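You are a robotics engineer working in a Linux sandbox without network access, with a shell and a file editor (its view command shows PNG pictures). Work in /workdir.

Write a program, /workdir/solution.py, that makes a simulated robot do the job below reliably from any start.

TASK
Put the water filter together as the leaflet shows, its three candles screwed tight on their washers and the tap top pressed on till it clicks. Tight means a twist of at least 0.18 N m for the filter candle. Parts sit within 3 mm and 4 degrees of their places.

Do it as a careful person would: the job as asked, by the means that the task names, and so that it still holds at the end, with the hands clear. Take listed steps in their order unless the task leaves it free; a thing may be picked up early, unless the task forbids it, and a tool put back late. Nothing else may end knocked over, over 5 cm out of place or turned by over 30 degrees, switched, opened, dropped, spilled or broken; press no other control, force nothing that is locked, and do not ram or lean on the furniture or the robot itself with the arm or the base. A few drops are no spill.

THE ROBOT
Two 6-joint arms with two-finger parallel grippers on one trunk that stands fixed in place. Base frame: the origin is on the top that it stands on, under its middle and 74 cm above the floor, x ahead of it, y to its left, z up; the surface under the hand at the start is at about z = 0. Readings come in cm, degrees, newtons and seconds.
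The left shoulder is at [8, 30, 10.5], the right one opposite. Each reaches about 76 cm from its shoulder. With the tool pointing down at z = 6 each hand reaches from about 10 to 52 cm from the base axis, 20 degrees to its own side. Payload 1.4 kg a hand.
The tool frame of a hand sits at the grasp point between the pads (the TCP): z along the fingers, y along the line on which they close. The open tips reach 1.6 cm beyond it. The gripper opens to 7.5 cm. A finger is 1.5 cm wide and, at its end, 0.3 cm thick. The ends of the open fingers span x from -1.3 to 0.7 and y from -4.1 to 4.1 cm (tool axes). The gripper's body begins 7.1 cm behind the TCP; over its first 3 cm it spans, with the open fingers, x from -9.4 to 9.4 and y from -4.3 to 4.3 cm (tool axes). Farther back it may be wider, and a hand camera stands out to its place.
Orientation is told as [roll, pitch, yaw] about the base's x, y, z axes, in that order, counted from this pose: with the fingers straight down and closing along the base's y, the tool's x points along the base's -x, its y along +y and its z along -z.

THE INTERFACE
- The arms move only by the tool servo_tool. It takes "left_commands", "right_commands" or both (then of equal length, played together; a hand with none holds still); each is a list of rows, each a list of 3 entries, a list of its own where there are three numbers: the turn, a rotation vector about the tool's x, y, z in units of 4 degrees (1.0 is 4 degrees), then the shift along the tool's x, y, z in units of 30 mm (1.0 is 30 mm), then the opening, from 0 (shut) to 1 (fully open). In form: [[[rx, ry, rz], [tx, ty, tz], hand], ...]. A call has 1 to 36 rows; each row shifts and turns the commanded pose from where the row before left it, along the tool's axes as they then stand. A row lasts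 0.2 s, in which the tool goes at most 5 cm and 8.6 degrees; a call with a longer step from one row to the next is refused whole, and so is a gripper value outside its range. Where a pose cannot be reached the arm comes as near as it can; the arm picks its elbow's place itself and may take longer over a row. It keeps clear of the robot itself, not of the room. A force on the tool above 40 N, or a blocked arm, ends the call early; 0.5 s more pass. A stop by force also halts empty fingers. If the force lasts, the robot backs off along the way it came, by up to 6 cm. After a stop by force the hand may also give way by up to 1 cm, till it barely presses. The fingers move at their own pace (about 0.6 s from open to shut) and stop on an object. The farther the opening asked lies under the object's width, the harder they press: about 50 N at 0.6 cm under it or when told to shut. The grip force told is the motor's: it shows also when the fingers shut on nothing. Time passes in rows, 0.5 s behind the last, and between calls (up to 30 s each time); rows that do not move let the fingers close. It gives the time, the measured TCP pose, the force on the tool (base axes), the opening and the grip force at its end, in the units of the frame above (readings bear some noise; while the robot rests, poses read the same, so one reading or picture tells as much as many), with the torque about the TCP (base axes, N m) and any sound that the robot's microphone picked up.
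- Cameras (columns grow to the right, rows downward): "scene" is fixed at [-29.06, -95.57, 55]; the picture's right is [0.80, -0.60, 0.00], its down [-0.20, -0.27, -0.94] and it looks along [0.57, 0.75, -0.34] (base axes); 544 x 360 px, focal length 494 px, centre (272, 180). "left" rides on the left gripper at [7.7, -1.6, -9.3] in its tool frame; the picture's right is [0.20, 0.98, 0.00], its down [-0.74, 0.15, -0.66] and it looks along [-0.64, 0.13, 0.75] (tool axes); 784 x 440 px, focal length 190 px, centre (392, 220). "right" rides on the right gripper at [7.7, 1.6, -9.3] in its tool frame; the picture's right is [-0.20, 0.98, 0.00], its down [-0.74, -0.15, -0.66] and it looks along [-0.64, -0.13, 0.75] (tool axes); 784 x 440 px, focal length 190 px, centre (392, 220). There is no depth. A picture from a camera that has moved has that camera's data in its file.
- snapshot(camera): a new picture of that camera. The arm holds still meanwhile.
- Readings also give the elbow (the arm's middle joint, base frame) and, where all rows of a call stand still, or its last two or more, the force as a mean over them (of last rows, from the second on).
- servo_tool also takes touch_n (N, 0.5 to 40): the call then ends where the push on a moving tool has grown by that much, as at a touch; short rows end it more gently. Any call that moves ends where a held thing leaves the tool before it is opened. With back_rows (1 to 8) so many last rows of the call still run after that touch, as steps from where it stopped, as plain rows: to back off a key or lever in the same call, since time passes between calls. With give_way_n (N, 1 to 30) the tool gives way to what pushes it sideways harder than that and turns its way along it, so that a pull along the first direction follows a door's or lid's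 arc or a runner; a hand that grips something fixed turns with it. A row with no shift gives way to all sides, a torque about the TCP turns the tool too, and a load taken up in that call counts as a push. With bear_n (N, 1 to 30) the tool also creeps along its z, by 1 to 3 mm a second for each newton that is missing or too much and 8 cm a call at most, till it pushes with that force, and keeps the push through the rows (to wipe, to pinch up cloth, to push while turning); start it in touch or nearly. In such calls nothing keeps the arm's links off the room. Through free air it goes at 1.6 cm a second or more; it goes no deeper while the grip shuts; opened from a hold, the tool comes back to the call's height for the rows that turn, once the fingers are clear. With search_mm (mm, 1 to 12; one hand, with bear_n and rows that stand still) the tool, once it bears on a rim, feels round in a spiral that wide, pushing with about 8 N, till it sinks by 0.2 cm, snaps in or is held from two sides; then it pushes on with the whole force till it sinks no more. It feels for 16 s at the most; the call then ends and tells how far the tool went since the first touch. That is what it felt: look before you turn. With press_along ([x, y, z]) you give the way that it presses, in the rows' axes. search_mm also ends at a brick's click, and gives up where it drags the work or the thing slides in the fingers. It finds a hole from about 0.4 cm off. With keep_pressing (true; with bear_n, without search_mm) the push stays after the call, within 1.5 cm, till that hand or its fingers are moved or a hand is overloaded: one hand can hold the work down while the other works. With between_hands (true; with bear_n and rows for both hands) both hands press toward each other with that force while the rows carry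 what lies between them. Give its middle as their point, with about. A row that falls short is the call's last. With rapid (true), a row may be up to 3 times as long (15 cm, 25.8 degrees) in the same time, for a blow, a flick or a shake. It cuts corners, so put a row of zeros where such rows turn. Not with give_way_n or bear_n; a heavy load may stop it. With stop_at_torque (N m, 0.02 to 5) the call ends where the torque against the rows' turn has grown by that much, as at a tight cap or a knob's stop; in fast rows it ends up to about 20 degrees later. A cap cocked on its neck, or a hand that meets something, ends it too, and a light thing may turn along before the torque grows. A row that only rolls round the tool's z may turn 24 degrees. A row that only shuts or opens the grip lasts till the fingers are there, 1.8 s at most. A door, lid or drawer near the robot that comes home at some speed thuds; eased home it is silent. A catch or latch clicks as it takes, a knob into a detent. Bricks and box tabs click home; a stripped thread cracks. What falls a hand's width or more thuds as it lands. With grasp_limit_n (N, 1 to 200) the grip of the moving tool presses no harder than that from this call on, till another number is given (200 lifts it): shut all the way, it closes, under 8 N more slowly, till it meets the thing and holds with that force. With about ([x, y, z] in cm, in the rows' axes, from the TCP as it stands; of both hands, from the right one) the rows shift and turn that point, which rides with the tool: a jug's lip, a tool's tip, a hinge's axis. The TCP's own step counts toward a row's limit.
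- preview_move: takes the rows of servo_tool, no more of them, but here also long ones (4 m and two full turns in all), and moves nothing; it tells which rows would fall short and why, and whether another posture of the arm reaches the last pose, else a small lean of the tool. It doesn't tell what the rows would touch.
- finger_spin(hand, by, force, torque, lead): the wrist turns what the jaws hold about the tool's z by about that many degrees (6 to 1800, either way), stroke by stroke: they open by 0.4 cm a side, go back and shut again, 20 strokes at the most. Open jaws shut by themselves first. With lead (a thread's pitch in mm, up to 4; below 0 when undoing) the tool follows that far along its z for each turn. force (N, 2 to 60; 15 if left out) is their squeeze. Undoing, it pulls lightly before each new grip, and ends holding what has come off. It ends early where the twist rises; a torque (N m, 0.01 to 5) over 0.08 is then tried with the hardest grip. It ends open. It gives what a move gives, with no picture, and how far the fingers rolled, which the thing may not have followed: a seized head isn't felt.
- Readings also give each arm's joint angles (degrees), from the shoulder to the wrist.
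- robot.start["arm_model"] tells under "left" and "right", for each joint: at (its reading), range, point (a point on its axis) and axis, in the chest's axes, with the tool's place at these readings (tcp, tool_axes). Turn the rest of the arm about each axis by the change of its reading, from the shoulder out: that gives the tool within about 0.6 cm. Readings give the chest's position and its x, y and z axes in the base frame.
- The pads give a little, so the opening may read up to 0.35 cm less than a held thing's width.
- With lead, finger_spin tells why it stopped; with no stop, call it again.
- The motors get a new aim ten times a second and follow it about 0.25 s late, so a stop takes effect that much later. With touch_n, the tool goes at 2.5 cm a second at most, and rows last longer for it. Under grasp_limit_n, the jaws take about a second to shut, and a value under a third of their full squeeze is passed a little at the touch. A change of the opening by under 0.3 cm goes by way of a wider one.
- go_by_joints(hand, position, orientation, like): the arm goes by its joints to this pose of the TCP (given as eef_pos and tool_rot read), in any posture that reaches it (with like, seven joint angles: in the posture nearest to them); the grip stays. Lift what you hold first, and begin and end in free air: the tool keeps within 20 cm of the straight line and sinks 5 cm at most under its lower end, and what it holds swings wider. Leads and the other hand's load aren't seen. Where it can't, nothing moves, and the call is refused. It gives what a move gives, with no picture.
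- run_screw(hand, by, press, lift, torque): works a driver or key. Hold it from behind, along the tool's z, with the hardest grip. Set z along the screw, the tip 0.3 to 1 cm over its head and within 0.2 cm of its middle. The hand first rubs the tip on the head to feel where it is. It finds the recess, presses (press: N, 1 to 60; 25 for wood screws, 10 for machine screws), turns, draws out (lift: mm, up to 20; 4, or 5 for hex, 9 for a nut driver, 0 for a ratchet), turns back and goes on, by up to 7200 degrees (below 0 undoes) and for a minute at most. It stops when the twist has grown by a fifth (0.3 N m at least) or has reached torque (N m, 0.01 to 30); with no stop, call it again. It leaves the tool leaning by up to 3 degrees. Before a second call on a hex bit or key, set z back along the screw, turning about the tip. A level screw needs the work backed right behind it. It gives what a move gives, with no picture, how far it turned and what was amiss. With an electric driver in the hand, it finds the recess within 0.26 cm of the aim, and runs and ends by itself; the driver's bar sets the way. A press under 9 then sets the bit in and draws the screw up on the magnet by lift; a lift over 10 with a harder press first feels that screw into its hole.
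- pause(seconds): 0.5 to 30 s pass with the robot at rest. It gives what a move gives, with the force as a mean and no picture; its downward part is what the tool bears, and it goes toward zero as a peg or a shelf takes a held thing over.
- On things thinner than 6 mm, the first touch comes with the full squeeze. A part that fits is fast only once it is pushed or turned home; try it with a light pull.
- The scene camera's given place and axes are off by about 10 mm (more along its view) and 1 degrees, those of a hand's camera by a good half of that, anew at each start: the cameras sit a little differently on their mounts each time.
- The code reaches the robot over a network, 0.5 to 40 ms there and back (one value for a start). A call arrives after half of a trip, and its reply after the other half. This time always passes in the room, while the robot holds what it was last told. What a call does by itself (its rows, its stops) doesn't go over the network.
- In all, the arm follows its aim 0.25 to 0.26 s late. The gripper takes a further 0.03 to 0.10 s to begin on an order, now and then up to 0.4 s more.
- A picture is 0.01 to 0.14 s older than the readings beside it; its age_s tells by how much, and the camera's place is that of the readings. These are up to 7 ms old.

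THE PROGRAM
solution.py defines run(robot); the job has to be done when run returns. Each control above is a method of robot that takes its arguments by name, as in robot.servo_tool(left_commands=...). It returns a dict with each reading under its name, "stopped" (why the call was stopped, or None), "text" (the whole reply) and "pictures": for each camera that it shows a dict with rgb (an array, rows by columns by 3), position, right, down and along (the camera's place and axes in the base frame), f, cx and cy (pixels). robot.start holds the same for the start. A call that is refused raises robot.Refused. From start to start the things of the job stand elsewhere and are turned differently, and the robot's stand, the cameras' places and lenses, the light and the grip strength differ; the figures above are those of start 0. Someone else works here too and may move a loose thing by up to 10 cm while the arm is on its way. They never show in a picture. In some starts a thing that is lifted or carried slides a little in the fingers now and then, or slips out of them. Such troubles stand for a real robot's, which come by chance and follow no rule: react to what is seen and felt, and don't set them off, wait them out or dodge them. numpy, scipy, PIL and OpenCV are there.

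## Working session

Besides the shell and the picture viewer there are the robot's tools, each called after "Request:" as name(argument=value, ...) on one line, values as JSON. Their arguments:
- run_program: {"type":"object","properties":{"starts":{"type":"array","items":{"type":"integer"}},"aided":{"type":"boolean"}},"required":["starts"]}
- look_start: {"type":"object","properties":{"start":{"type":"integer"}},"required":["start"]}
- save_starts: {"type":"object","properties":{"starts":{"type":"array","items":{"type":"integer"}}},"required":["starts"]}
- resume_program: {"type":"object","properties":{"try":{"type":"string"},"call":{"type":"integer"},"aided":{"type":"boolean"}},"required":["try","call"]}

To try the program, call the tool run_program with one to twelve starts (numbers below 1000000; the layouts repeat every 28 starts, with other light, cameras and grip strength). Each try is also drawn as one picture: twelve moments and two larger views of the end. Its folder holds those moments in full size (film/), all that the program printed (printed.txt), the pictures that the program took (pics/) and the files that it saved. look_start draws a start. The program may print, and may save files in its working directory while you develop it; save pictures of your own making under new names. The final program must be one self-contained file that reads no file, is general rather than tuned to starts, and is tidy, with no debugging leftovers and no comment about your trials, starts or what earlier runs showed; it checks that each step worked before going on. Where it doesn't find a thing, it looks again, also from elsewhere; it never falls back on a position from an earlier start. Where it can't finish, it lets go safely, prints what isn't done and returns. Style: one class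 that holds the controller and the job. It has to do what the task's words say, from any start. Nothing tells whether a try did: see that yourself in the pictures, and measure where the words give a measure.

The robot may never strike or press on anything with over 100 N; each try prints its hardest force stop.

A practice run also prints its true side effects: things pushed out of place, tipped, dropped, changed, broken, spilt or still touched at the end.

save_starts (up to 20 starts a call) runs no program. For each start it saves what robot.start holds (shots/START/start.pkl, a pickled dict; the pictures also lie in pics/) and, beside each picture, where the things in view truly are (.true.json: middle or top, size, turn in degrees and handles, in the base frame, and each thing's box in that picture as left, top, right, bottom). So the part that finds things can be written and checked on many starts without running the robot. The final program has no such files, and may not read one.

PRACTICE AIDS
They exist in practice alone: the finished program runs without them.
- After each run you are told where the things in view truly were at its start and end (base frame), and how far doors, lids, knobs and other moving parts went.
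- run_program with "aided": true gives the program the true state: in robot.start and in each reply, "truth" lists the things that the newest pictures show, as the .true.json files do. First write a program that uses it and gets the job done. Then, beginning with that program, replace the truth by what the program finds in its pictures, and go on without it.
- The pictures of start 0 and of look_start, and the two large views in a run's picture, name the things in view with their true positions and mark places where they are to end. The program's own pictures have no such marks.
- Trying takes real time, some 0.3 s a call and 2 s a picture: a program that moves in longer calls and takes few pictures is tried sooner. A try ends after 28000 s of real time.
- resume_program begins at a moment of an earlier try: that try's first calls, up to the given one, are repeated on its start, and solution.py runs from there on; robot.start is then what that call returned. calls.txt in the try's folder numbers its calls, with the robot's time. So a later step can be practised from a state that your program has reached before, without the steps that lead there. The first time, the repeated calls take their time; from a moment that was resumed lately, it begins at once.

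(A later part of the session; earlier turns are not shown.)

```bash
cd /workdir && cat src/e_seeing.py
```

```text
    # ------------------------------------------------------------ seeing

    def make_view(self, hand, picture):
        """Prepares a picture, with its exposure evened out."""
        view = Record(hand=hand, rgb=picture["rgb"].astype("f4"), focal=picture["f"], table=self.table,
                      centre=np.array([picture["cx"], picture["cy"]]) - 0.5)
        self.mask_robot(view)
        camera, pixels = self.pose(self.arms[hand].camera), grid(*[np.arange(9.0, n, 22) for n in view.free.shape[::-1]])
        pixels = pixels[unhidden(view, pixels)]
        expected = render(view, camera, self.scene(), pixels)[0]
        gains, near = expected.sum(1) / (sample(view.rgb, pixels[None])[0].sum(1) + 1), (expected != COLOURS[WALL]).any(1)
        view.rgb *= np.clip(np.nanmedian(gains[near] if near.sum() > 60 else gains), 0.75, 2)
        view.tone = cv2.GaussianBlur(tone(view.rgb).astype("f4"), (0, 0), 0.6)
        return view

    def mask_robot(self, view):
        """Marks the pixels that neither this hand nor the arms can cover."""
        mount, mask = self.arms[view.hand].camera.pose, np.zeros(view.rgb.shape[:2], "u1")
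        body = grid([-8, 1], [-4.5, 4.5], [-6.2, -12])
        roots = [np.vstack([piece, piece[4:] * [1, 1, 0] - [0, 0, 7]])
                 for piece in finger_pieces(self.reply[view.hand + "_finger_gap"])[1::2]]
        for piece in [body, *roots, *finger_pieces(self.reply[view.hand + "_finger_gap"])]:
            corners = project(view, apply(inv(mount), piece))
            cv2.fillConvexPoly(mask, cv2.convexHull(corners.round().astype("i4")), 1)
        mask = cv2.dilate(mask, np.ones((5, 5), "u1"))
        self.arms[view.hand].sight = Record(focal=view.focal, centre=view.centre, free=1 - mask.astype("f4"))
        spheres = np.vstack([POLE_SPHERES] + [self.arm_spheres(hand, arm.q, hand != view.hand)
                                              for hand, arm in self.arms.items()])
        rays = unit(np.c_[(grid(*map(np.arange, np.array(mask.shape[::-1]) // 4)) * 4 + 1.5 - view.centre) / view.focal,
                          np.ones(mask.size // 16)])
        centres = apply(inv(self.pose(self.arms[view.hand].camera)), spheres[:, :3])
        reach = (centres ** 2).sum(1) - (spheres[:, 3] + 0.8) ** 2
        covered = (rays @ centres[reach > 0].T > np.sqrt(reach[reach > 0])).any(1)
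        mask |= covered.reshape(mask.shape[1] // 4, -1).T.repeat(4, 0).repeat(4, 1)
        view.free = cv2.erode(1 - mask, np.ones((3, 3), "u1"), borderValue=0).astype("f4")

    def scene(self, without=None):
        return [(part.kind, self.pose(part)) for part in self.parts if part is not without]

    def find_mount(self, view):
        """Finds where the camera sits on the hand, from the outline of the fingers."""
        camera, gap = self.arms[view.hand].camera, self.reply[view.hand + "_finger_gap"]
        M, J = self.relative(view.hand, camera)
        fit = fit_edges(view, M, lambda D: finger_edges(view, inv(M @ D), gap), J @ self.covariance @ J.T)
        if fit and fit.share > 0.5:
            soften = inv(np.eye(6) + fit.matrix @ spread(0.02, 0.2))
            self.learn(J, soften @ fit.matrix, soften @ fit.vector)
            self.mask_robot(view)

    def fit_part(self, view, part, doubt=0):
        """Fits a part where the estimate expects it, give or take the doubt; None if too little of it is in view."""
        camera = self.arms[view.hand].camera
        (M, J), C, others = self.relative(part, camera), self.pose(camera), self.scene(part)
        centre, radius = bounding_ball(part.kind)
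        way = apply(inv(M), np.zeros(3)) - centre
        if apply(M, centre)[2] < 0.2 * norm(way) - radius or norm(way) > 50 + 6 * radius:
            return None
        blur = (0.012 + 0.0008 * norm(way)) * (1.5 if part.kind == "tank" else 1)
        noise = spread(blur, blur / radius / DEG)
        noise[:3, :3] += np.outer(way, way) * (blur / SOLIDS[part.kind][0, 3]) ** 2
        noise = adjoint(shift(*centre)) @ noise @ adjoint(shift(*centre)).T
        prior = J @ self.covariance @ J.T + noise + doubt
        fit = fit_edges(view, M, lambda D: expected_edges(view, C, part.kind, C @ M @ D, others), prior)
        if fit:
            soften = inv(np.eye(6) + fit.matrix @ noise)
            fit.J, fit.matrix, fit.vector = J, soften @ fit.matrix, soften @ fit.vector
            fit.pose, fit.surprise = C @ M @ as_pose(fit.motion), fit.motion @ solve(prior, fit.motion)
            fit.colours = self.colour_share(view, C, part.kind, fit.pose, others)
            fit.askew = part.kind in PERIODS and fit.marks >= 10 and fit.marks_share < 0.45
            fit.good = fit.share > 0.6 and fit.colours > 0.6 and fit.surprise < 30 and not fit.askew
            fit.absent = fit.share < (0.3 if part.parent or part.kind == "base" else 0.45) or fit.colours < 0.45
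        return fit

    def colour_share(self, view, camera, kind, T, others):
        """The share of a part's pixels that have the hue that they should."""
        centre, radius = bounding_ball(kind)
        around = grid(*[np.linspace(-radius, radius, 20)] * 2, [0])
        pixels = project(view, apply(inv(camera) @ T, centre) + around)
        pixels = pixels[unhidden(view, pixels)]
        if len(pixels):
            colour, _, owner, _ = render(view, camera, [(kind, T)] + others, pixels)
            own = (owner == 0) & np.isfinite(colour[:, 0])
            if own.any():
                off = sample(view.tone, pixels[None, own])[0] - tone(colour[own])
                off[:, 0] *= np.where(off[:, 0] < 0, 0.5, 0.7)
                return (norm(off, axis=1) < 0.3 + 0.3 * abs(tone(colour[own])[:, 1])).mean()
        return 1.0

    def mishap(self, part):
        """How far a part may have slid in the fingers, been nudged on the table or missed its seat."""
        if isinstance(part.parent, str):
            pinch = adjoint(inv(part.pose) @ shift(0.15, 0, 1.15))
            return pinch @ spread([0.5, 0.05, 0.5], [1.5, 6, 1.5]) @ pinch.T
        return spread(0.6, [10, 10, 5]) if part.parent else on_level(part.kind, part.pose, 0.7, 5)

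    def follow_part(self, view, part):
        """Brings a part up to date, allowing for a mishap if that explains the picture better."""
        fit = self.fit_part(view, part)
        near = norm(self.pose(part)[:3, 3] - self.pose(view.hand)[:3, 3]) < 16 + SOLIDS[part.kind][0, 3]
        held = isinstance(part.parent, str)
        if fit and near and not part.seat and (not fit.good or fit.surprise > 12 or held and fit.share < 0.8):
            other = self.fit_part(view, part, self.mishap(part))
            if other and other.good and other.count > 0.6 * fit.count and other.share > max(
                    0.7, fit.share + (-0.03 if fit.surprise > 12 else 0.15)):
                self.note("mishap", part, fit, other)
                self.loosen(part, self.mishap(part))
                fit = other
        if fit and fit.good:
            self.learn(fit.J, fit.matrix, fit.vector)
        return fit

    def whole(self, part):
        """What has been put together counts as the base."""
        return self.all_of("base")[0] if part.seat else part

    def look(self, hand, picture=None):
        """Takes a picture and brings the parts in it up to date; view.fits tells how each fitted."""
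        view = self.make_view(hand, picture or self.robot.snapshot(camera=hand)["pictures"][hand])
        if not self.arms[hand].held and len(self.sightings) < 12:
            self.find_mount(view)
        order = sorted(self.parts, key=lambda p: -SOLIDS[p.kind][0, 3] + 5 * (p.kind == "tank"))
        view.fits = {part.at: self.follow_part(view, part) for part in order}
        for part in self.parts:
            fits = [view.fits[p.at] for p in self.parts if self.whole(p) is part and view.fits[p.at]]
            total, good = sum(fit.count for fit in fits), sum(fit.count for fit in fits if fit.good)
            if good > 0.2 * total:
                part.missed = 0
            elif sum(fit.count for fit in fits if fit.absent or fit.askew) > max(0.7 * total, 3 * SOLIDS[part.kind][0, 3]):
                part.missed += 1
        if len(self.parts) < sum(COUNTS.values()) or any(part.missed and not part.parent for part in self.parts):
            self.detect(view)
        self.note("look", hand, view)
        return view

    def colour_masks(self, view):
        """Pictures of where each colour shows, off the robot and the known parts."""
        bright, blue, red = np.moveaxis(view.tone, -1, 0)
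        wood = (blue < -0.2) & (blue > -0.75) & (red > 0.045) & (red < 0.25)
        level, warmth = (np.median(bright[wood]), np.percentile(red[wood], 70)) if wood.any() else (2.0, 0.14)
        masks = {"wood": wood, "surely wood": wood & (red > 0.62 * warmth),
                 "red": (red > 0.35) & (blue + 1.9 * red > -0.15), "blue": blue > 0.5,
                 "black": (bright < level - 0.13) & (abs(blue - 0.05) < 0.25),
                 "white": (bright > level + 0.06) & (abs(blue) < 0.2) & (red < 0.045),
                 "cream": (bright > level - 0.02) & (blue > -0.36) & (blue < 0.05) & (red < 0.55 * warmth),
                 "pale": (bright > level + 0.1) & (blue > -0.2) & (blue < 0.55),
                 "tinted": (blue > -0.1) & (blue < 0.5) & (abs(bright - level) < 0.18)}
        known, to_camera = np.zeros(wood.shape, "u1"), inv(self.pose(self.arms[view.hand].camera))
        circle = turn(2, np.arange(0, 360, 20))[:, :3, 0]
        for part in self.parts:
            for x, y, _, radius, *heights in SOLIDS[part.kind] if not self.whole(part).missed else []:
                seen = apply(to_camera @ self.pose(part), np.vstack([circle * radius + [x, y, z] for z in heights]))
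                if seen[:, 2].min() > 0.5:
                    cv2.fillConvexPoly(known, cv2.convexHull(project(view, seen).round().astype("i4")), 1)
        masks["open"] = (view.free > 0) & (known == 0)
        return {name: (mask & masks["open"]).astype("f4") for name, mask in masks.items()}

    def from_above(self, view, camera, image, cells, height):
        seen = apply(inv(camera), np.dstack([cells, np.full(cells.shape[:2], height)]))
        return sample(image, project(view, seen), cv2.BORDER_CONSTANT)

    def likely_places(self, view, masks, mark):
        """Places on the table where the picture shows something like this mark."""
        colour, height, inner, outer = mark
        step, camera = np.clip(outer / 4, 0.3, 1), self.pose(self.arms[view.hand].camera)
        xs, ys = np.arange(-3, 74, step), np.arange(-55, 85, step)
        cells = grid(xs, ys).reshape(len(xs), len(ys), 2)
        radii = np.hypot(*np.meshgrid(*[np.arange(-7 - outer // step, 8 + outer // step) * step] * 2))
        ring, around = (radii >= inner) & (radii <= outer), (radii > 1.3 * outer) & (radii < 1.3 * outer + 3 * step)
        kernel = ring / ring.sum() - 0.8 * around / around.sum()
        score = cv2.filter2D(self.from_above(view, camera, masks[colour], cells, height), -1, kernel)
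        score[norm(cells - camera[:2, 3], axis=-1) > min(2.5 * (camera[2, 3] - height), 35 + 4 * outer)] = 0
        for _ in range(5 if outer < 3 else 3):
            best = np.unravel_index(score.argmax(), score.shape)
            if score[best] < 0.3:
                return
            yield cells[best]
            score[norm(cells - cells[best], axis=-1) < max(1.2 * outer, 3)] = 0

    def try_pose(self, view, part, T, shifts, degrees):
        self.put(part, None, T, on_level(part.kind, T, shifts, degrees))
        return self.fit_part(view, part)

    def try_place(self, view, part, place, fallen):
        """Fits a part that may stand about here, turned any way, or lie here if it may have fallen."""
        slack = 0.3 + 0.15 * MARKS[part.kind][3] * (2 if part.kind == "tank" else 1) + 0.2 * fallen
        fits = [self.try_pose(view, part, shift(*place, 0), slack, 0)]
        for yaw in range(0, 360, 20) if fallen else []:
            fits.append(self.try_pose(view, part, shift(*place, 0) @ turn(2, yaw) @ on_its_side(part.kind), slack, 8))
        fit = max(filter(None, fits), default=None,
                  key=lambda fit: fit.share + fit.colours + 0.1 * np.log(fit.count) - 0.03 * lies(fit.pose))
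        if not fit or fit.share < 0.4:
            return None
        camera, centre = self.pose(self.arms[view.hand].camera), bounding_ball(part.kind)[0]
        rest = turn(2, heading(fit.pose[:2, 2])) @ on_its_side(part.kind) if lies(fit.pose) else np.eye(4)
        if part.kind in PERIODS:
            rest = turn(2, heading(fit.pose[:2, 0]) + best_turn(view, camera, part.kind, fit.pose, self.scene(part)))
        eye, sight = camera[:3, 3], apply(fit.pose, centre) - camera[:3, 3]
        place = (eye + sight * (apply(rest, centre)[2] - eye[2]) / min(sight[2], -1))[:2]
        fit = self.try_pose(view, part, shift(*place, 0) @ rest, 0.5, 6 if lies(rest) else 2)
        if not fit or part.kind in PERIODS and (fit.marks < 14 or fit.marks_share < 0.62):
            return None
        return fit

    def lost(self, kind):
        return [part for part in self.all_of(kind) if part.missed and not part.parent]

    def detect(self, view):
        """Searches a picture for the parts that are not known, or not where they were."""
        masks = self.colour_masks(view)
        for kind in SHAPES:
            fallen = kind in FALLEN_MARKS and any(part.missed > 1 or lies(part.pose) for part in self.lost(kind))
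            for place in self.likely_places(view, masks, (FALLEN_MARKS if fallen else MARKS)[kind]):
                lost = self.lost(kind)
                if len(self.all_of(kind)) == COUNTS[kind] and not lost:
                    break
                if any(norm(place - ring[:2]) < ring[3] + SOLIDS[kind][0, 3] - 0.5
                       for p in self.parts if not p.parent and p not in lost for ring in solids(p.kind, p.pose)[:2]):
                    continue
                near = min(lost, key=lambda p: norm(p.pose[:2, 3] - place), default=None)
                if near and len(self.all_of(kind)) < COUNTS[kind] and norm(near.pose[:2, 3] - place) > 12:
                    near = None
                free = set(range(2 * (ARM_ERRORS + 6), STATE_SIZE, 6)) - {p.at for p in self.parts}
                part = near or Record(kind=kind, at=min(free), seat=None)
                before = dict(vars(part)), self.covariance.copy()
                fit = self.try_place(view, part, place, fallen)
                self.note("try", view, part, place, fit)
                if fit and fit.good and min(fit.share, fit.colours) > 0.7 and fit.count > 9 + 0.7 * MARKS[kind][3] ** 2:
                    self.parts += [] if near else [part]
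                    self.loosen(part, on_level(kind, part.pose, 20, 20 * lies(part.pose)))
                    self.learn(fit.J, fit.matrix, fit.vector)
                    view.fits[part.at] = fit
                    masks = self.colour_masks(view)
                else:
                    vars(part).update(before[0])
                    self.covariance = before[1]

    def note(self, *what):
        pass

    def scan(self, hand, picture=None):
        """Looks, and keeps what the picture tells of the room."""
        view, arm = self.look(hand, picture), self.arms[hand]
        masks, camera = self.colour_masks(view), self.pose(arm.camera)
        self.sightings.append(Record(hand=hand, q=arm.q, round=self.round, focal=view.focal, centre=view.centre,
                                     wood=masks["wood"], surely=masks["surely wood"], open=masks["open"]))
        shown = self.from_above(view, camera, masks["open"], TABLE, 0) > 0.9
        shown = shown * sharpness(norm(TABLE - camera[:2, 3], axis=-1), camera[2, 3])
        self.coverage = np.maximum(self.coverage, shown)
        if not self.round:
            self.map_room()
        return view

    def map_room(self, exploring=True):
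        """Finds the side wall, and the heights of whatever else hides the table top."""
        levels = [0, 3, 6, 10, 15, 20]
        bare, shown, votes = np.zeros((len(levels), *TABLE.shape[:2]), bool), 0, 0
        for view in self.sightings:
            camera = self.true_frames(view.hand, view.q)[6] @ self.arms[view.hand].camera.pose
            near = norm(TABLE - camera[:2, 3], axis=-1) < 3 * camera[2, 3]
            shown = shown + (near & (self.from_above(view, camera, view.open, TABLE, 0) > 0.9))
            votes = votes + near * self.from_above(view, camera, view.surely - 0.5 * view.open, TABLE, 0)
            for i, level in enumerate(levels):
                bare[i] |= near & (self.from_above(view, camera, view.wood, TABLE, level) > 0.9)
        for part in self.parts:
            for x, y, _, radius, *_ in solids(part.kind, part.pose)[:3] if part.parent is None else []:
                self.footprints |= norm(TABLE - (x, y), axis=-1) < radius + 2.5
        bare[0] = cv2.morphologyEx(bare[0].astype("u1"), cv2.MORPH_OPEN, np.ones((2, 2), "u1"))
        beside = TABLE[0, :, 1] >= 40
        self.wall = 40 + votes[15:75, beside].sum(0).cumsum().argmax()
        unknown = ~bare[0] & ~self.footprints & (TABLE[..., 0] > 15) & (TABLE[..., 1] < self.wall - 2)
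        hidden = cv2.morphologyEx((unknown & (shown > 0)).astype("u1"), cv2.MORPH_OPEN, np.ones((5, 5), "u1")) > 0
        # What cannot be seen over, like the leaflet, is taken to lean back from its foot.
        slope = np.zeros(hidden.shape)
        for i in range(1, len(slope)):
            slope[i] = (slope[i - 1] + 1.55) * hidden[i]
        if exploring:
            slope[cv2.morphologyEx(unknown.astype("u1"), cv2.MORPH_OPEN, np.ones((9, 9), "u1")) > 0] = 18
        self.clutter = np.minimum(slope, np.where(bare.any(0), np.take(levels, bare.argmax(0)), 30))
        self.room = None
```

```bash
cd /workdir && cat src/f_moving.py
```

```text
    # ------------------------------------------------------------ keeping clear

    def arm_spheres(self, hand, q, with_hand=True, gap=None):
        """Spheres that fill an arm, links first, for one or many sets of joint readings."""
        frames = self.true_frames(hand, q)
        groups = dict(LINK_SPHERES)
        if with_hand:
            groups[6] = hand_spheres(hand, self.arms[hand].gap if gap is None else gap)
        return np.concatenate([np.concatenate([apply(frames[i], s[:, :3]), np.broadcast_to(
            s[:, 3:], q.shape[:-1] + (len(s), 1))], -1) for i, s in groups.items()], -2)

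    def clearance(self, hand, q, gap=None, load=None, ignore=(), fine=0.0):
        """Least distance of the arm and its load (part, pose in the hand) from everything else, for each q.

        In fine work the other arm is parked, and the fingers may come that much nearer than the rest.
        """
        spheres, links = self.arm_spheres(hand, q, True, gap), sum(map(len, LINK_SPHERES.values()))
        if load:
            shell = part_spheres(load[0].kind)
            spheres = np.hstack([spheres, np.dstack([apply(self.true_frames(hand, q)[6] @ load[1], shell[:, :3]),
                                                     np.tile(shell[:, 3], (len(q), 1))])])
        upper_arm, tool = spheres[:, None, :7], spheres[:, links:][:, ::-2, None]
        least = 0.45 * ((norm((tool - upper_arm)[..., :3], axis=-1) - tool[..., 3] - upper_arm[..., 3]).min((1, 2)) - 0.3)
        least = np.minimum(least, abs(q[:, None] - self.arms[hand].refused).max(-1).min(1, initial=99) / 7 - 0.4)
        spheres = spheres[:, len(LINK_SPHERES[0]):]
        points, radii = spheres[..., :3], spheres[..., 3]
        gaps = np.minimum(points[..., 2] + 0.7 * (radii < 0.65), self.wall - 1.5 - points[..., 1])
        if self.room is None:
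            self.room = distance_transform_edt(np.arange(1, 46) > self.clutter[..., None]) - 0.7
        cells = np.clip((points - [*TABLE[0, 0], 1]).round().astype(int), 0, np.array(self.room.shape) - 1)
        gaps = np.minimum(gaps, self.room[tuple(np.moveaxis(cells, -1, 0))] + 9 * (not self.clutter.any())) - radii
        other = OTHER[hand]
        balls = np.vstack([POLE_SPHERES, self.arm_spheres(other, PARKED[other] if fine else self.arms[other].q)])
        balls = balls[(balls[:, 3] > 1) | (np.arange(len(balls)) % 4 == 0)] + [0, 0, 0, 0.5]
        rings = [(x, y, -9, r, z - 0.8 * r, z + 0.8 * r, 0.6) for x, y, z, r in balls]
        for part in self.parts:
            if part not in ignore and part is not self.arms[hand].held and not (load and part is load[0]):
                doubt = np.array([0, 0, -20, 10, 0, 0]) * (part in self.sought)
                rings += [(*ring, 1) for ring in solids(part.kind, self.pose(part)) + doubt]
        points, radii, gaps = points.reshape(-1, 3), radii.ravel(), gaps.ravel()
        for x, y, inner, outer, bottom, top, weight in rings:
            i = np.flatnonzero(abs(points[:, 1] - y) < outer + radii + 4 / weight)
            r, z = np.hypot(points[i, 0] - x, points[i, 1] - y), points[i, 2]
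            dr, dz = np.maximum(inner - r, r - outer), np.maximum(bottom - z, z - top)
            distance = np.hypot(np.maximum(dr, 0), np.maximum(dz, 0)) + np.minimum(np.maximum(dr, dz), 0)
            gaps[i] = np.minimum(gaps[i], weight * (distance - radii[i]))
        gaps += (radii < 0.65) * np.clip(3 * gaps + 0.5, 0, fine)
        least = np.minimum(least, gaps.reshape(len(q), -1).min(1))
        return np.minimum(np.minimum(least, 0.6 * (joint_margin(q) - 1)), 4)

    def load(self, hand):
        held = self.arms[hand].held
        return held and (held, held.pose)

    def vias(self, hand, ends):
        """Joint angles that a path between two others might pass: above and between them, and close round them."""
        tools, rng, count = self.true_frames(hand, ends)[6], self.rng, 400
        mix, side, (start, goal) = rng.random((3, count)), rng.integers(0, 2, count), ends[:, 0]
        swing = np.where(mix[0] < 0.5, ends[side, 0], start + (goal - start) * (2.6 * mix[0] - 1.45))
        radius = norm(tools[:, :2, 3] - shoulder(hand)[:2, 3], axis=1)[side] * np.where(mix[1] < 0.4, 1, 0.4 + 0.7 * mix[1])
        height = tools[side, 2, 3] + mix[2] ** 1.5 * (max(tools[:, 2, 3].max() + 8, 32) - tools[side, 2, 3])
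        yaw = (heading(tools[:, :2, 1]) - 90 - ends[:, 0])[side] * (mix[0] < 0.4)
        tilt = np.minimum(lean(tools)[side] + rng.uniform(0, 1, count) ** 2 * 35, 65)
        far = self.joints_for(hand, shift(*shoulder(hand)[:2, 3], 0) @ turn(2, swing) @ shift(radius, 0, height)
                              @ tool_pose(yaw, tilt))
        up, back = np.array([(4, 0), (0, 4), (3, 3), (8, 0), (0, 8), (6, 6)]).T[..., None]
        behind = self.joints_for(hand, shift(0, 0, up) @ tools @ shift(0, 0, -back)).reshape(-1, 6)
        near = ends[side] + rng.normal([0, -10, 0, 0, 0, 0], [5, 10, 12, 18, 18, 15], (count, 6)) * mix[2, :, None]
        return [(behind, 12), (far, 80), (near, 50)]

    def route(self, hand, goal, spare):
        """Joint angles of the corners of a path to the goal's joint angles with this much room, if any."""
        ends, load = np.array([self.arms[hand].q, goal]), self.load(hand)
        tools, at_ends = self.true_frames(hand, ends)[6], self.clearance(hand, ends, load=load)

        def roomy(qs):
            way = norm(self.true_frames(hand, qs)[6][:, None, :3, 3] - tools[:, :3, 3], axis=-1)
            return self.clearance(hand, qs, load=load) > np.minimum((at_ends - 0.3 + 0.08 * spare * way).min(1), spare)

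        def passable(a, b):
            return roomy(np.linspace(a, b, int(travel(a, b) / 2))).all()
        if at_ends[1] < -0.5:
            return []
        if passable(*ends):
            return ends
        nodes = np.vstack([ends] + [qs[roomy(qs)][:most] for qs, most in self.vias(hand, ends)])
        lengths, checked = travel(nodes[:, None], nodes), set()
        for _ in range(400):
            before = dijkstra(lengths ** 1.1, indices=1, return_predecessors=True)[1]
            if before[0] < 0:
                break
            path = [0]
            while path[-1] != 1:
                path.append(before[path[-1]])
            for a, b in set(zip(path, path[1:])) - checked:
                if not passable(nodes[a], nodes[b]):
                    lengths[a, b] = lengths[b, a] = 0
                    break
                checked.add((a, b))
            else:
                return nodes[path]
        return []

    # ------------------------------------------------------------ moving

    def play(self, hand, poses, **options):
        """Leads a hand through poses, given as its readings would be; tells why it was stopped, if it was."""
        arm = self.arms[hand]
        q = joint_angles(hand, np.array(poses)) - JOINT_MIDDLE
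        poses = link_frames(hand, JOINT_MIDDLE + np.clip(q, -JOINT_RANGE - 1, JOINT_RANGE + 1))[6]
        poses = [pose for a, b in zip([arm.aim, *poses], poses) for pose in between(a, b, 4.8, 8.4)]
        for first in range(0, len(poses), 36):
            chunk = np.array(poses[first:first + 36])
            steps = [as_motion(step) for step in inv([arm.aim, *chunk[:-1]]) @ chunk]
            rows = [[(s[3:] / (4 * DEG)).tolist(), (s[:3] / 3).tolist(), float(arm.gap / FULL_GAP)] for s in steps]
            try:
                reply = self.robot.servo_tool(**{hand + "_commands": rows}, **options)
            except self.robot.Refused as refusal:
                raise Setback("a move was refused (%s)" % refusal)
            self.take_reading(reply, hand, joint_angles(hand, chunk))
            stopped = reply["stopped"] or "out of reach" in reply["text"] and "out of reach"
            arm.aim = self.read_pose(hand) if stopped else chunk[-1]
            if stopped == "out of reach":
                arm.refused = np.vstack([arm.refused, arm.q])
            if arm.held and not arm.gap and not self.grips(hand, arm.held):
                raise Setback("the %s has slipped out of the fingers" % arm.held.kind)
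            if stopped:
                return stopped
        return None

    def grips(self, hand, part):
        return abs(self.reply[hand + "_finger_gap"] - GRIPS[part.kind].width + 0.1) < 0.4

    def go(self, hand, goal):
        """Takes the tool to the pose by a free path."""
        arm, q = self.arms[hand], self.joints_for(hand, goal)
        corners = next(filter(len, (self.route(hand, q, spare) for spare in (1.8, 1.3, 0.9))), None)
        if corners is None:
            arm.refused = np.vstack([arm.refused, q])
            raise Setback("no free path for the %s hand" % hand)
        corners, poses = np.vstack([joint_angles(hand, arm.aim), corners[1:] + arm.trim]), []
        for a, b in zip(corners, corners[1:]):
            fine = link_frames(hand, np.linspace(a, b, 13))[6]
            steps = np.array([as_motion(step) for step in inv(fine[:-1]) @ fine[1:]])
            rows = 12 * 1.57 * max(norm(steps[:, :3], axis=1).max() / 3, norm(steps[:, 3:], axis=1).max() / (6.5 * DEG))
            share = (1 - np.cos(np.linspace(0, np.pi, int(rows) + 3)[1:, None])) / 2
            poses += list(link_frames(hand, a + share * (b - a))[6])
        stopped = self.play(hand, poses)
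        if stopped or norm((self.read_pose(hand) - arm.aim)[:3, 3]) > 2:
            raise Setback("the %s hand did not arrive (%s)" % (hand, stopped))
        self.note_trailing(hand)

    def line(self, hand, goal, step=1.0):
        """Readings along a straight line to the pose, in steps of at most this length."""
        arm = self.arms[hand]
        end = link_frames(hand, self.joints_for(hand, goal) + arm.trim)[6]
        return between(arm.aim, end, step, min(6 * step, 7))

    def slide(self, hand, goal, step=1.0, **options):
        return self.play(hand, self.line(hand, goal, step), **options)

    def settle(self, hand, goal, within=1.3):
        """Slides to the pose through free air."""
        stopped = self.slide(hand, goal)
        self.note("settle", hand, goal)
        self.insist_on_arrival(hand, goal, 0 if stopped else within)
        self.note_trailing(hand)

    def insist_on_arrival(self, hand, goal, within):
        """A pose that the hand is kept from is shunned from then on."""
        arm = self.arms[hand]
        if norm((self.pose(hand) - goal)[:3, 3]) > within:
            arm.refused, arm.trim = np.vstack([arm.refused, self.joints_for(hand, goal)]), np.zeros(6)
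            raise Setback("the %s hand was held up" % hand)

    def note_trailing(self, hand):
        """The soft joints rest a little off their aim; later moves allow for that."""
        arm = self.arms[hand]
        off = norm((link_frames(hand, arm.q + arm.trim)[6] - arm.aim)[:3, 3])
        arm.trim += np.clip(1.5 * off, 0.3, 0.8) * np.clip(joint_angles(hand, arm.aim) - arm.q - arm.trim, -2, 2)

    def set_gap(self, hand, gap, **options):
        self.arms[hand].gap = gap
        self.play(hand, [self.arms[hand].aim], **options)

    def clear_of(self, hand, T, distance):
        """Of the poses that far behind or above T, the one with the freest straight way."""
        level, share = shift(*T[:3, 3]) @ turn(2, heading(T[:2, 1]) - 90), np.array([[0.35], [0.7], [1]])
        slope, tilt = grid(np.arange(10, 91, 16), [0, 6, 12, -6]).T
        poses = (level @ shift(-distance * share * np.cos(slope * DEG), 0, distance * share * np.sin(slope * DEG))
                 @ turn(1, -tilt * share) @ inv(level) @ T)
        free = self.clearance(hand, self.joints_for(hand, poses.reshape(-1, 4, 4)), load=self.load(hand), fine=0.6)
        free = np.minimum(free, 2).reshape(3, -1)
        return poses[-1, (free.mean(0) + free.min(0) - abs(slope + lean(T) - 90) / 150 - abs(tilt) / 50).argmax()]

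    def rise(self, hand, height):
        """Straight up, tilting outward no more than the joints need."""
        start, poses = self.pose(hand), []
        outward = turn(2, self.arms[hand].q[0])
        tilts = outward @ turn(1, -np.arange(0, 50.0)) @ inv(outward)
        for z in np.linspace(start[2, 3], height, 12)[1:]:
            q = self.joints_for(hand, shift(*start[:2, 3], z) @ tilts @ shift(*-start[:3, 3]) @ start)
            poses.append(link_frames(hand, q[np.minimum(joint_margin(q), 6).argmax()])[6])
        self.play(hand, poses)

    def stations(self, hand, spots):
        """Tool poses for rows of swing, radius, height and yaw, each as upright as the joints allow."""
        swing, radius, height, yaw = spots.T[..., None]
        T = (shift(*shoulder(hand)[:2, 3], 0) @ turn(2, swing) @ shift(radius, 0, height)
             @ tool_pose(yaw, np.arange(-8, 56, 5.0)))
        q = joint_angles(hand, T @ inv(as_pose(self.arms[hand].errors[42:])))
        return T[np.arange(len(T)), np.minimum(joint_margin(q), 9).argmax(1)]

    def look_for(self, wanted, hands=SIDES):
        """Scans from the place that best shows the table cells with these weights."""
        some = (wanted > 0.001) & (TABLE % 3 == 0).all(-1)
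        cells, weights, covered = TABLE[some], wanted[some], self.coverage[some]
        options = []
        for hand in hands:
            arm = self.arms[hand]
            tools = self.stations(hand, grid(np.arange(-90, 91, 15), [17, 25, 33, 42, 50], [14, 19, 25], [-40, 0, 40]))
            cameras = tools @ arm.camera.pose
            seen = apply(inv(cameras), np.c_[cells, np.ones(len(cells))])
            way, height = cameras[:, None, :2, 3] - cells, cameras[:, 2, 3, None]
            shown = sample(arm.sight.free, project(arm.sight, seen) * 1.1 - 0.1 * arm.sight.centre, cv2.BORDER_CONSTANT)
            for kind, T in self.scene():
                if SOLIDS[kind][:, 5].max() > 5:
                    along = np.clip(((T[:2, 3] - cells) * way).sum(-1) / (way ** 2).sum(-1), 0,
                                    (T[2, 3] + SOLIDS[kind][:, 5].max()) / height)
                    shown *= norm(cells + along[..., None] * way - T[:2, 3], axis=-1) > SOLIDS[kind][0, 3]
            q = self.joints_for(hand, tools)
            better = np.maximum(shown * sharpness(norm(way, axis=-1), height) - 0.9 * covered, 0)
            gain = better @ weights / (1 + abs(q - arm.q).max(1) / 300)
            for earlier in self.sightings:
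                gain[(abs(q - earlier.q).max(1) < 8) & (earlier.hand == hand) & (earlier.round == self.round)] *= 0.3
            free = np.flatnonzero(self.clearance(hand, q, load=self.load(hand)) > 2.5)
            options += [(gain[i], hand, tools[i]) for i in free]
        for _, hand, tool in sorted(options, key=lambda option: -option[0])[:6]:
            try:
                self.go(hand, tool)
            except Setback:
                continue
            self.scan(hand)
            return

    def survey(self):
        """Looks round until all parts are found and both cameras have seen them from several sides."""
        for hand in SIDES:
            self.scan(hand, self.robot.start["pictures"][hand])
        for hand in SIDES:
            self.rise(hand, 24)
            self.scan(hand)
        for count in range(24):
            if count >= 6 and len(self.parts) == sum(COUNTS.values()):
                break
            self.look_for(self.unseen(), [list(SIDES)[count % 2]] if count < 6 else SIDES)
        self.map_room(exploring=False)
        self.table *= (self.clutter == 0) & (TABLE[..., 1] < self.wall)

    def unseen(self):
        """How little each cell of the table within reach has been seen in this round of looking."""
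        x, y = np.moveaxis(TABLE, -1, 0)
        cells = (x > 0) & (x < 68) & (y > -40) & (y < self.wall) & (np.hypot(x - 6, abs(y) - 30) > 9)
        for part in self.parts:
            if not part.parent and not part.missed:
                cells &= norm(TABLE - part.pose[:2, 3], axis=-1) > SOLIDS[part.kind][0, 3] + 1.5
        return cells * (1.05 - self.coverage) * (1 - 0.8 * (self.clutter > 0))

    def search(self, kind):
        """Looks from new places, first round where a part of this kind was, until all of them are seen."""
        self.round, self.coverage = self.round + 1, np.zeros(TABLE.shape[:2])
        for _ in range(12):
            self.sought = self.lost(kind)
            if not self.sought and len(self.all_of(kind)) == COUNTS[kind]:
                return
            near = sum(norm(TABLE - part.pose[:2, 3], axis=-1) < 12 + SOLIDS[kind][0, 3] for part in self.sought)
            self.look_for(self.unseen() * (near + 0.03))
        self.sought = []
        if all(part.seat or part in self.lost(kind) for part in self.all_of(kind)):
            raise Setback("the %s is nowhere to be seen" % kind)

    def inspect(self, hand, part):
        """Looks at a part from another side."""
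        centre, radius = bounding_ball(part.kind)
        centre = apply(self.pose(part), centre)
        away, tilt, back = grid(np.arange(-60, 61, 15), np.arange(10, 71, 10), [4 + radius, 8 + radius]).T
        tools = shift(*centre) @ tool_pose(heading(centre - shoulder(hand)[:3, 3]) + away, tilt) @ shift(-2.5, 0, -back)
        q = self.joints_for(hand, tools)
        novelty = np.minimum(norm(q - self.arms[hand].q, axis=1), 40) + self.rng.uniform(0, 20, len(q))
        free = np.minimum(self.clearance(hand, q, load=self.load(hand)), 2.2)
        self.go(hand, tools[(100 * free + novelty - 0.3 * tilt - back).argmax()])
        return self.look(hand)

    def park(self, hand):
        """Folds an arm away, which leaves the table to the other."""
        if abs(self.arms[hand].q - PARKED[hand]).max() > 4:
            self.go(hand, self.true_frames(hand, PARKED[hand])[6])
```

```bash
cd /workdir && cat src/g_planning.py src/h_handling.py
```

```text
    # ------------------------------------------------------------ choosing grips

    def ease(self, hand, part, tools, rises):
        """How freely the hand can hold the part with each tool pose, raised by these heights (below 0: not at all)."""
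        grip, ease = GRIPS[part.kind], np.full(len(tools), 2.0)
        for up in rises:
            i = np.flatnonzero(ease > 0)
            q = self.joints_for(hand, shift(0, 0, up) @ tools[i])
            i, q = i[joint_margin(q) > 1], q[joint_margin(q) > 1]
            before, ease = ease[i], np.full(len(ease), -1.0)
            if len(i):
                ease[i] = np.minimum(before, self.clearance(hand, q, grip.width + grip.play, ignore=[part], fine=1.4))
        away = (heading(tools[:, :2, 1]) - heading(tools[:, :2, 3] - shoulder(hand)[:2, 3]) + 90) % 360 - 180
        comfort = 1 - (abs(away) / 150) ** 1.5 - abs(lean(tools) - 14) / 100
        return np.where(ease > 0, ease * (0.6 + 0.4 * comfort) * (1 - abs(tools[:, 2, 1])), -1)

    def grip_eases(self, hand, part, T, rises, leaning=False):
        """The ease for each stance, tilt and yaw of the grip, with the part at T.

        Only a part that has fallen over is held with the fingers leaning back.
        """
        ways = stances(part.kind, leaning)
        way, tilts, yaws = grid(np.arange(len(ways)), TILTS, YAWS).T
        tools = squared(T) @ turn(2, yaws) @ grip_pose(part.kind, tilts, *ways[way.astype(int)].T)
        eases, tried = np.full(len(tools), -1.0), ((tilts >= 0) | lies(self.pose(part))) & (tools[:, 2, 2] < -0.2)
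        eases[tried] = self.ease(hand, part, tools[tried], rises)
        return eases.reshape(-1, len(TILTS), len(YAWS))

    def pick_eases(self, hand, part):
        return self.grip_eases(hand, part, self.pose(part), self.rises(part, part.parent), not part.parent)

    def rises(self, part, on):
        """The least and the greatest height at which a part is held over the part it goes on (None: the table)."""
        return [0, 4] if on is None else [0.3, 10.5 if part.kind == "tank" else SEATS[part.kind].entry + 2]

    def best_grip(self, hand, part, picks, places, turned=None):
        """The easiest way to take a part and to set it down, given the ease of each."""
        both = np.minimum(picks[..., None], places[:, :, None]) + 0.2 * (picks[..., None] + places[:, :, None])
        if turned is not None:
            both[:, :, abs((YAWS - YAWS[:, None] - turned + 60) % 120 - 60) > 5] = -9
        way, tilt, pick, _ = np.unravel_index(both.argmax(), both.shape)
        side, roll = stances(part.kind, True)[way]
        grip, square = (turn(2, YAWS[pick]) @ grip_pose(part.kind, TILTS[tilt], side, r) for r in (roll, 0))
        return Record(hand=hand, part=part, ease=min(both.max() / 1.4, picks[way, tilt, pick] + 0.2), grip=grip, square=square)

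    def seat_eases(self, hand, part, seat):
        """Like grip_eases at the seat, where a canted part makes up for a hand that is tilted too little."""
        upright = self.grip_eases(hand, part, self.seat_pose(seat), self.rises(part, seat.on))
        eases = upright.copy()
        for steps in range(1, SEATS[part.kind].cant // 4 + 1):
            eases[:, :-steps] = np.maximum(eases[:, :-steps], upright[:, steps:] * cant_worth(part.kind, 4 * steps))
        return eases

    def direct_plan(self, part, seat):
        turned = heading(self.seat_pose(seat)[:2, 0]) - heading(self.pose(part)[:2, 0]) if part.kind == "deck" else None
        plans = [self.best_grip(hand, part, self.pick_eases(hand, part), self.seat_eases(hand, part, seat), turned)
                 for hand in SIDES]
        return max(plans, key=lambda plan: plan.ease + 0.3 * (plan.hand == "left" and plan.ease > 0.9))

    def free_spots(self, part):
        """Places on the table with room round them for the part, the best first."""
        room = distance_transform_edt((self.clutter == 0) & (TABLE[..., 1] < self.wall) & (TABLE[..., 0] > 14))
        for other in self.parts:
            for x, y, _, radius, *_ in solids(other.kind, other.pose) if other is not part and not other.parent else []:
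                room = np.minimum(room, norm(TABLE - (x, y), axis=-1) - radius)
        room = room[::3, ::3] - SOLIDS[part.kind][0, 3]
        spots, room = TABLE[::3, ::3][room > 2.5], room[room > 2.5]
        way = norm(spots - self.pose(part)[:2, 3], axis=1) + 2 * abs(norm(spots - [6, 30], axis=1) - 40)
        return spots[np.argsort(way / 10 - np.minimum(room, 6))]

    def supposing(self, part, spot, question):
        """The answer to the question if the part stood at this spot of the table."""
        before, (part.parent, part.pose) = (part.parent, part.pose), (None, shift(*spot, 0))
        answer = question()
        part.parent, part.pose = before
        return answer

    def relay_plan(self, part, worth):
        """A way to stand the part at another spot, for which the function tells how much that is worth."""
        picks, best = {hand: self.pick_eases(hand, part) for hand in SIDES}, Record(ease=-9)
        hands = [hand for hand in SIDES if picks[hand].max() > 0]
        for spot in self.free_spots(part)[:60] if hands else []:
            plan = max((self.best_grip(hand, part, picks[hand], self.grip_eases(
                hand, part, shift(*spot, 0), self.rises(part, None))) for hand in hands), key=lambda plan: plan.ease)
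            if plan.ease > best.ease + 0.05:
                plan.ease, plan.spot = min(plan.ease, self.supposing(part, spot, worth)), spot
                best = max(best, plan, key=lambda plan: plan.ease)
            if best.ease > 1.2:
                break
        return best

    def easing_move(self, part, seat):
        """The best move that makes a part easier to fit: of the part itself, or of another that is in the way."""
        def access():
            return max(self.pick_eases(hand, part).max() for hand in SIDES)
        moves, now = [self.relay_plan(part, lambda: self.direct_plan(part, seat).ease)], access()
        for other in self.parts if now < 0.8 else []:
            if (other is not part and not other.parent and other.kind != "base"
                    and self.supposing(other, (-99, 0), access) > now + 0.4):
                moves.append(self.relay_plan(other, access))
        return max(moves, key=lambda move: move.ease)

    def turn_seat(self, hand, part, seat):
        """Turns and cants the seat the way that suits the hand that holds the part; gives the ease of that."""
        yaws, cants = grid(np.arange(0, 360, 120 if part.kind == "deck" and seat.on else 5),
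                           np.arange(0, SEATS[part.kind].cant + 1 if seat.on else 1, 4)).T
        toward = turn(2, heading(part.pose[1, :2]) - 90) @ shift(0, 0, SEATS[part.kind].entry)
        raised = shift(0, 0, SOLIDS[part.kind][:, 3].max() * np.sin(cants * DEG))
        poses = shift(*seat.place) @ turn(2, yaws) @ toward @ raised @ turn(1, -cants) @ inv(toward)
        ease = self.ease(hand, part, self.pose(seat.on) @ poses @ inv(part.pose), self.rises(part, seat.on))
        seat.pose = poses[(ease * cant_worth(part.kind, cants)).argmax()]
        return ease.max()

    # ------------------------------------------------------------ taking and placing

    def confirm(self, hand, *parts):
        """Looks, and insists that these parts are where they are thought to be."""
        parts = [self.whole(part) for part in parts if part]
        before = [self.pose(part) for part in parts]
        for part in parts:
            part.missed = 0
        self.look(hand)
        for part, T in zip(parts, before):
            if part.missed or norm((self.pose(part) - T)[:3, 3]) > 2:
                raise Setback("the %s is not where it was" % part.kind)

    def come_near(self, hand, goal, *parts):
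        """Goes to the goal (a function of the estimate), with a look at the parts on the way."""
        stops = [shift(0, 0, up) @ goal() @ shift(0, 0, -back) for up, back in ((6, 5), (3, 7), (0, 9), (9, 0), (0, 5))]
        free = self.clearance(hand, self.joints_for(hand, np.array(stops)), load=self.load(hand)) > 1.5
        if free.any() and norm((self.pose(hand) - goal())[:3, 3]) > 12:
            self.go(hand, stops[free.argmax()])
            self.confirm(hand, *parts)
        self.go(hand, goal())
        self.confirm(hand, *parts)

    def pick(self, plan):
        """Takes a part and lifts it."""
        hand, part, arm, grip = plan.hand, plan.part, self.arms[plan.hand], GRIPS[plan.part.kind]
        lift = self.rises(part, part.parent)[-1]

        def tool(up):
            return shift(0, 0, up) @ squared(self.pose(part)) @ plan.grip
        self.park(OTHER[hand])
        arm.gap = grip.width + grip.play
        above = lift if lies(self.pose(part)) else min(SOLIDS[part.kind][:, 5].max() - grip.low + 2, lift)
        self.come_near(hand, lambda: tool(above), part)
        self.settle(hand, tool(0.2))
        self.confirm(hand, part)
        for _ in range(3):
            if norm((self.pose(hand) - tool(0))[:3, 3]) > 0.13:
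                self.settle(hand, tool(0))
        self.insist_on_arrival(hand, tool(0), 0.4)
        if grip.low < 0.5:
            self.slide(hand, tool(-0.6), 0.3)
        self.set_gap(hand, 0)
        self.note("shut", hand, part)
        if not self.grips(hand, part):
            part.missed += 1
            raise Setback("the fingers missed the %s" % part.kind)
        self.attach(part, hand)
        arm.held, part.pose = part, inv(plan.square) @ plan.grip @ part.pose
        self.centre_in_fingers(part)
        part.gripped = part.pose
        self.settle(hand, shift(0, 0, lift) @ self.pose(hand), within=3)
        self.confirm(hand, part)

    def centre_in_fingers(self, part):
        """Closing fingers draw a part to their middle, and shake it a little."""
        pinch = inv(part.pose) @ shift(0.15, 0, 1.15)
        self.loosen(part, adjoint(pinch) @ spread([0.05, 0.3, 0.05], [2, 1.2, 2]) @ adjoint(pinch).T)
        point, across = np.r_[unit(pinch[:2, 3]) * GRIPS[part.kind].radius, pinch[2, 3]], part.pose[1, :3]
        row, off = np.r_[across, np.cross(point, across)], apply(part.pose, point)[1]
        self.learn(self.relative(part, part.parent)[1], np.outer(row, row) / 0.05 ** 2, -row * off / 0.05 ** 2)

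    def seat_pose(self, seat, up=0.0):
        return self.pose(seat.on) @ shift(0, 0, up) @ seat.pose

    def off_seat(self, part, seat):
        """The small motion that leads from the seat to the part."""
        return as_motion(inv(self.seat_pose(seat)) @ self.pose(part))

    def hover(self, hand, part, seat):
        """Brings the held part over its seat."""
        top = self.rises(part, seat.on)[-1]
        self.come_near(hand, lambda: self.seat_pose(seat, top) @ inv(part.pose), seat.on and part, seat.on)

    def line_up(self, hand, part, seat, up):
        """Holds the part that high over its seat, and in line with it."""
        self.settle(hand, self.seat_pose(seat, up) @ inv(part.pose))
        self.confirm(hand, part, seat.on)
        for _ in range(3):
            self.note("hover", hand, part, seat)
            if norm(self.off_seat(part, seat)[:2]) < 0.11:
                break
            self.settle(hand, self.seat_pose(seat, up) @ inv(part.pose))

    def lower(self, hand, part, seat, up, wiggle=0.0):
        """Aims the part at that height over its seat, circling if asked; gives the height that it reaches."""
        poses = self.line(hand, self.seat_pose(seat, up) @ inv(part.pose), 0.3)
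        if wiggle:
            share = np.linspace(0, 1, 21)
            radius, angle = wiggle * np.minimum(1, np.minimum(2 * share, 8 - 8 * share)), 5 * np.pi * share
            poses += list(shift(radius * np.cos(angle), radius * np.sin(angle), 0) @ poses[-1])
        stopped = self.play(hand, poses)
        self.note("lower", hand, part, seat, up, wiggle)
        if stopped:
            raise Setback("the %s hand was stopped (%s)" % (hand, stopped))
        return self.off_seat(part, seat)[2]

    def insert(self, hand, part, seat):
        """Leads the part down into its seat; where it stays on the rim, it is eased in or lifted and led in anew."""
        entry = SEATS[part.kind].entry
        for _ in range(4):
            self.line_up(hand, part, seat, entry + 0.55)
            for up in np.linspace(entry, -0.35, 2 + int(entry + 0.2))[1:]:
                if not any(self.lower(hand, part, seat, up, wiggle) < max(up + 0.35, 0.2) for wiggle in (0, 0.3, 0.5)):
                    break
            else:
                return
        raise Setback("the %s does not go in" % part.kind)

    def press_till_click(self, hand, part, seat):
        for up in (-0.7, -1.1, -1.6, -2.2):
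            if "snap" in self.heard:
                return
            self.lower(hand, part, seat, up)
        if "snap" not in self.heard:
            raise Setback("the %s does not click" % part.kind)

    def release(self, hand, part, seat):
        """Takes the push off a part and lets go of it."""
        arm, grip = self.arms[hand], GRIPS[part.kind]
        self.slide(hand, self.pose(hand))
        self.set_gap(hand, grip.width + grip.play)
        arm.held, seat.pose = None, shift(*seat.place) @ turn(2, heading(seat.pose[:2, 0]))
        self.put(part, seat.on, seat.pose, spread(0.25, [3, 3, 1]) if seat.on else on_level(part.kind, seat.pose, 0.3, 2))
        if seat.on:
            self.loosen_stack(0.05)

    def draw_back(self, hand):
        self.settle(hand, self.clear_of(hand, self.pose(hand), 3.5), within=2.2)

    def loosen_stack(self, by):
        """Allows for the filter having been nudged along the table."""
        self.loosen(self.all_of("base")[0], spread([by, by, 0], [0, 0, 9 * by]))

    def sits_right(self, hand, part, seat):
        """Tells, if need be from several sides, whether a part that was let go sits as it should."""
        self.draw_back(hand)
        for count in range(4):
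            fit = (self.inspect(hand, part) if count else self.look(hand)).fits[part.at]
            off = self.off_seat(part, seat)
            self.note("seated", hand, part, seat)
            right = norm(off[:2]) < 0.35 and off[2] < 0.2 and norm(off[3:5]) < 1.2 * DEG + 0.1 / SOLIDS[part.kind][0, 3]
            if right and fit and fit.good:
                break
        if part.missed and part.kind != "tank":
            self.lose(part)
            return False
        if right:
            matrix = inv(spread([0.06, 0.06, 0.02], [0.2, 0.2, 90]))
            self.learn(self.relative(part, seat.on)[1], matrix, -matrix @ off)
        return right

    def lose(self, part):
        """Takes it that the part has fallen on the table."""
        below = shift(*self.pose(part)[:2, 3], 0)
        self.put(part, None, below, on_level(part.kind, below, 0.3, 2))
        part.missed = 2

    def set_down(self, hand, part, spots):
        """Stands the held part on the first of these spots of the table that the hand gets at."""
        for spot in spots:
            seat = make_seat(None, (*spot, 0))
            if self.turn_seat(hand, part, seat) > 0.5:
                self.hover(hand, part, seat)
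                self.lower(hand, part, seat, -0.3)
                self.release(hand, part, seat)
                self.draw_back(hand)
                return self.confirm(hand, part)
        raise Setback("there is no room to set the %s down" % part.kind)
```

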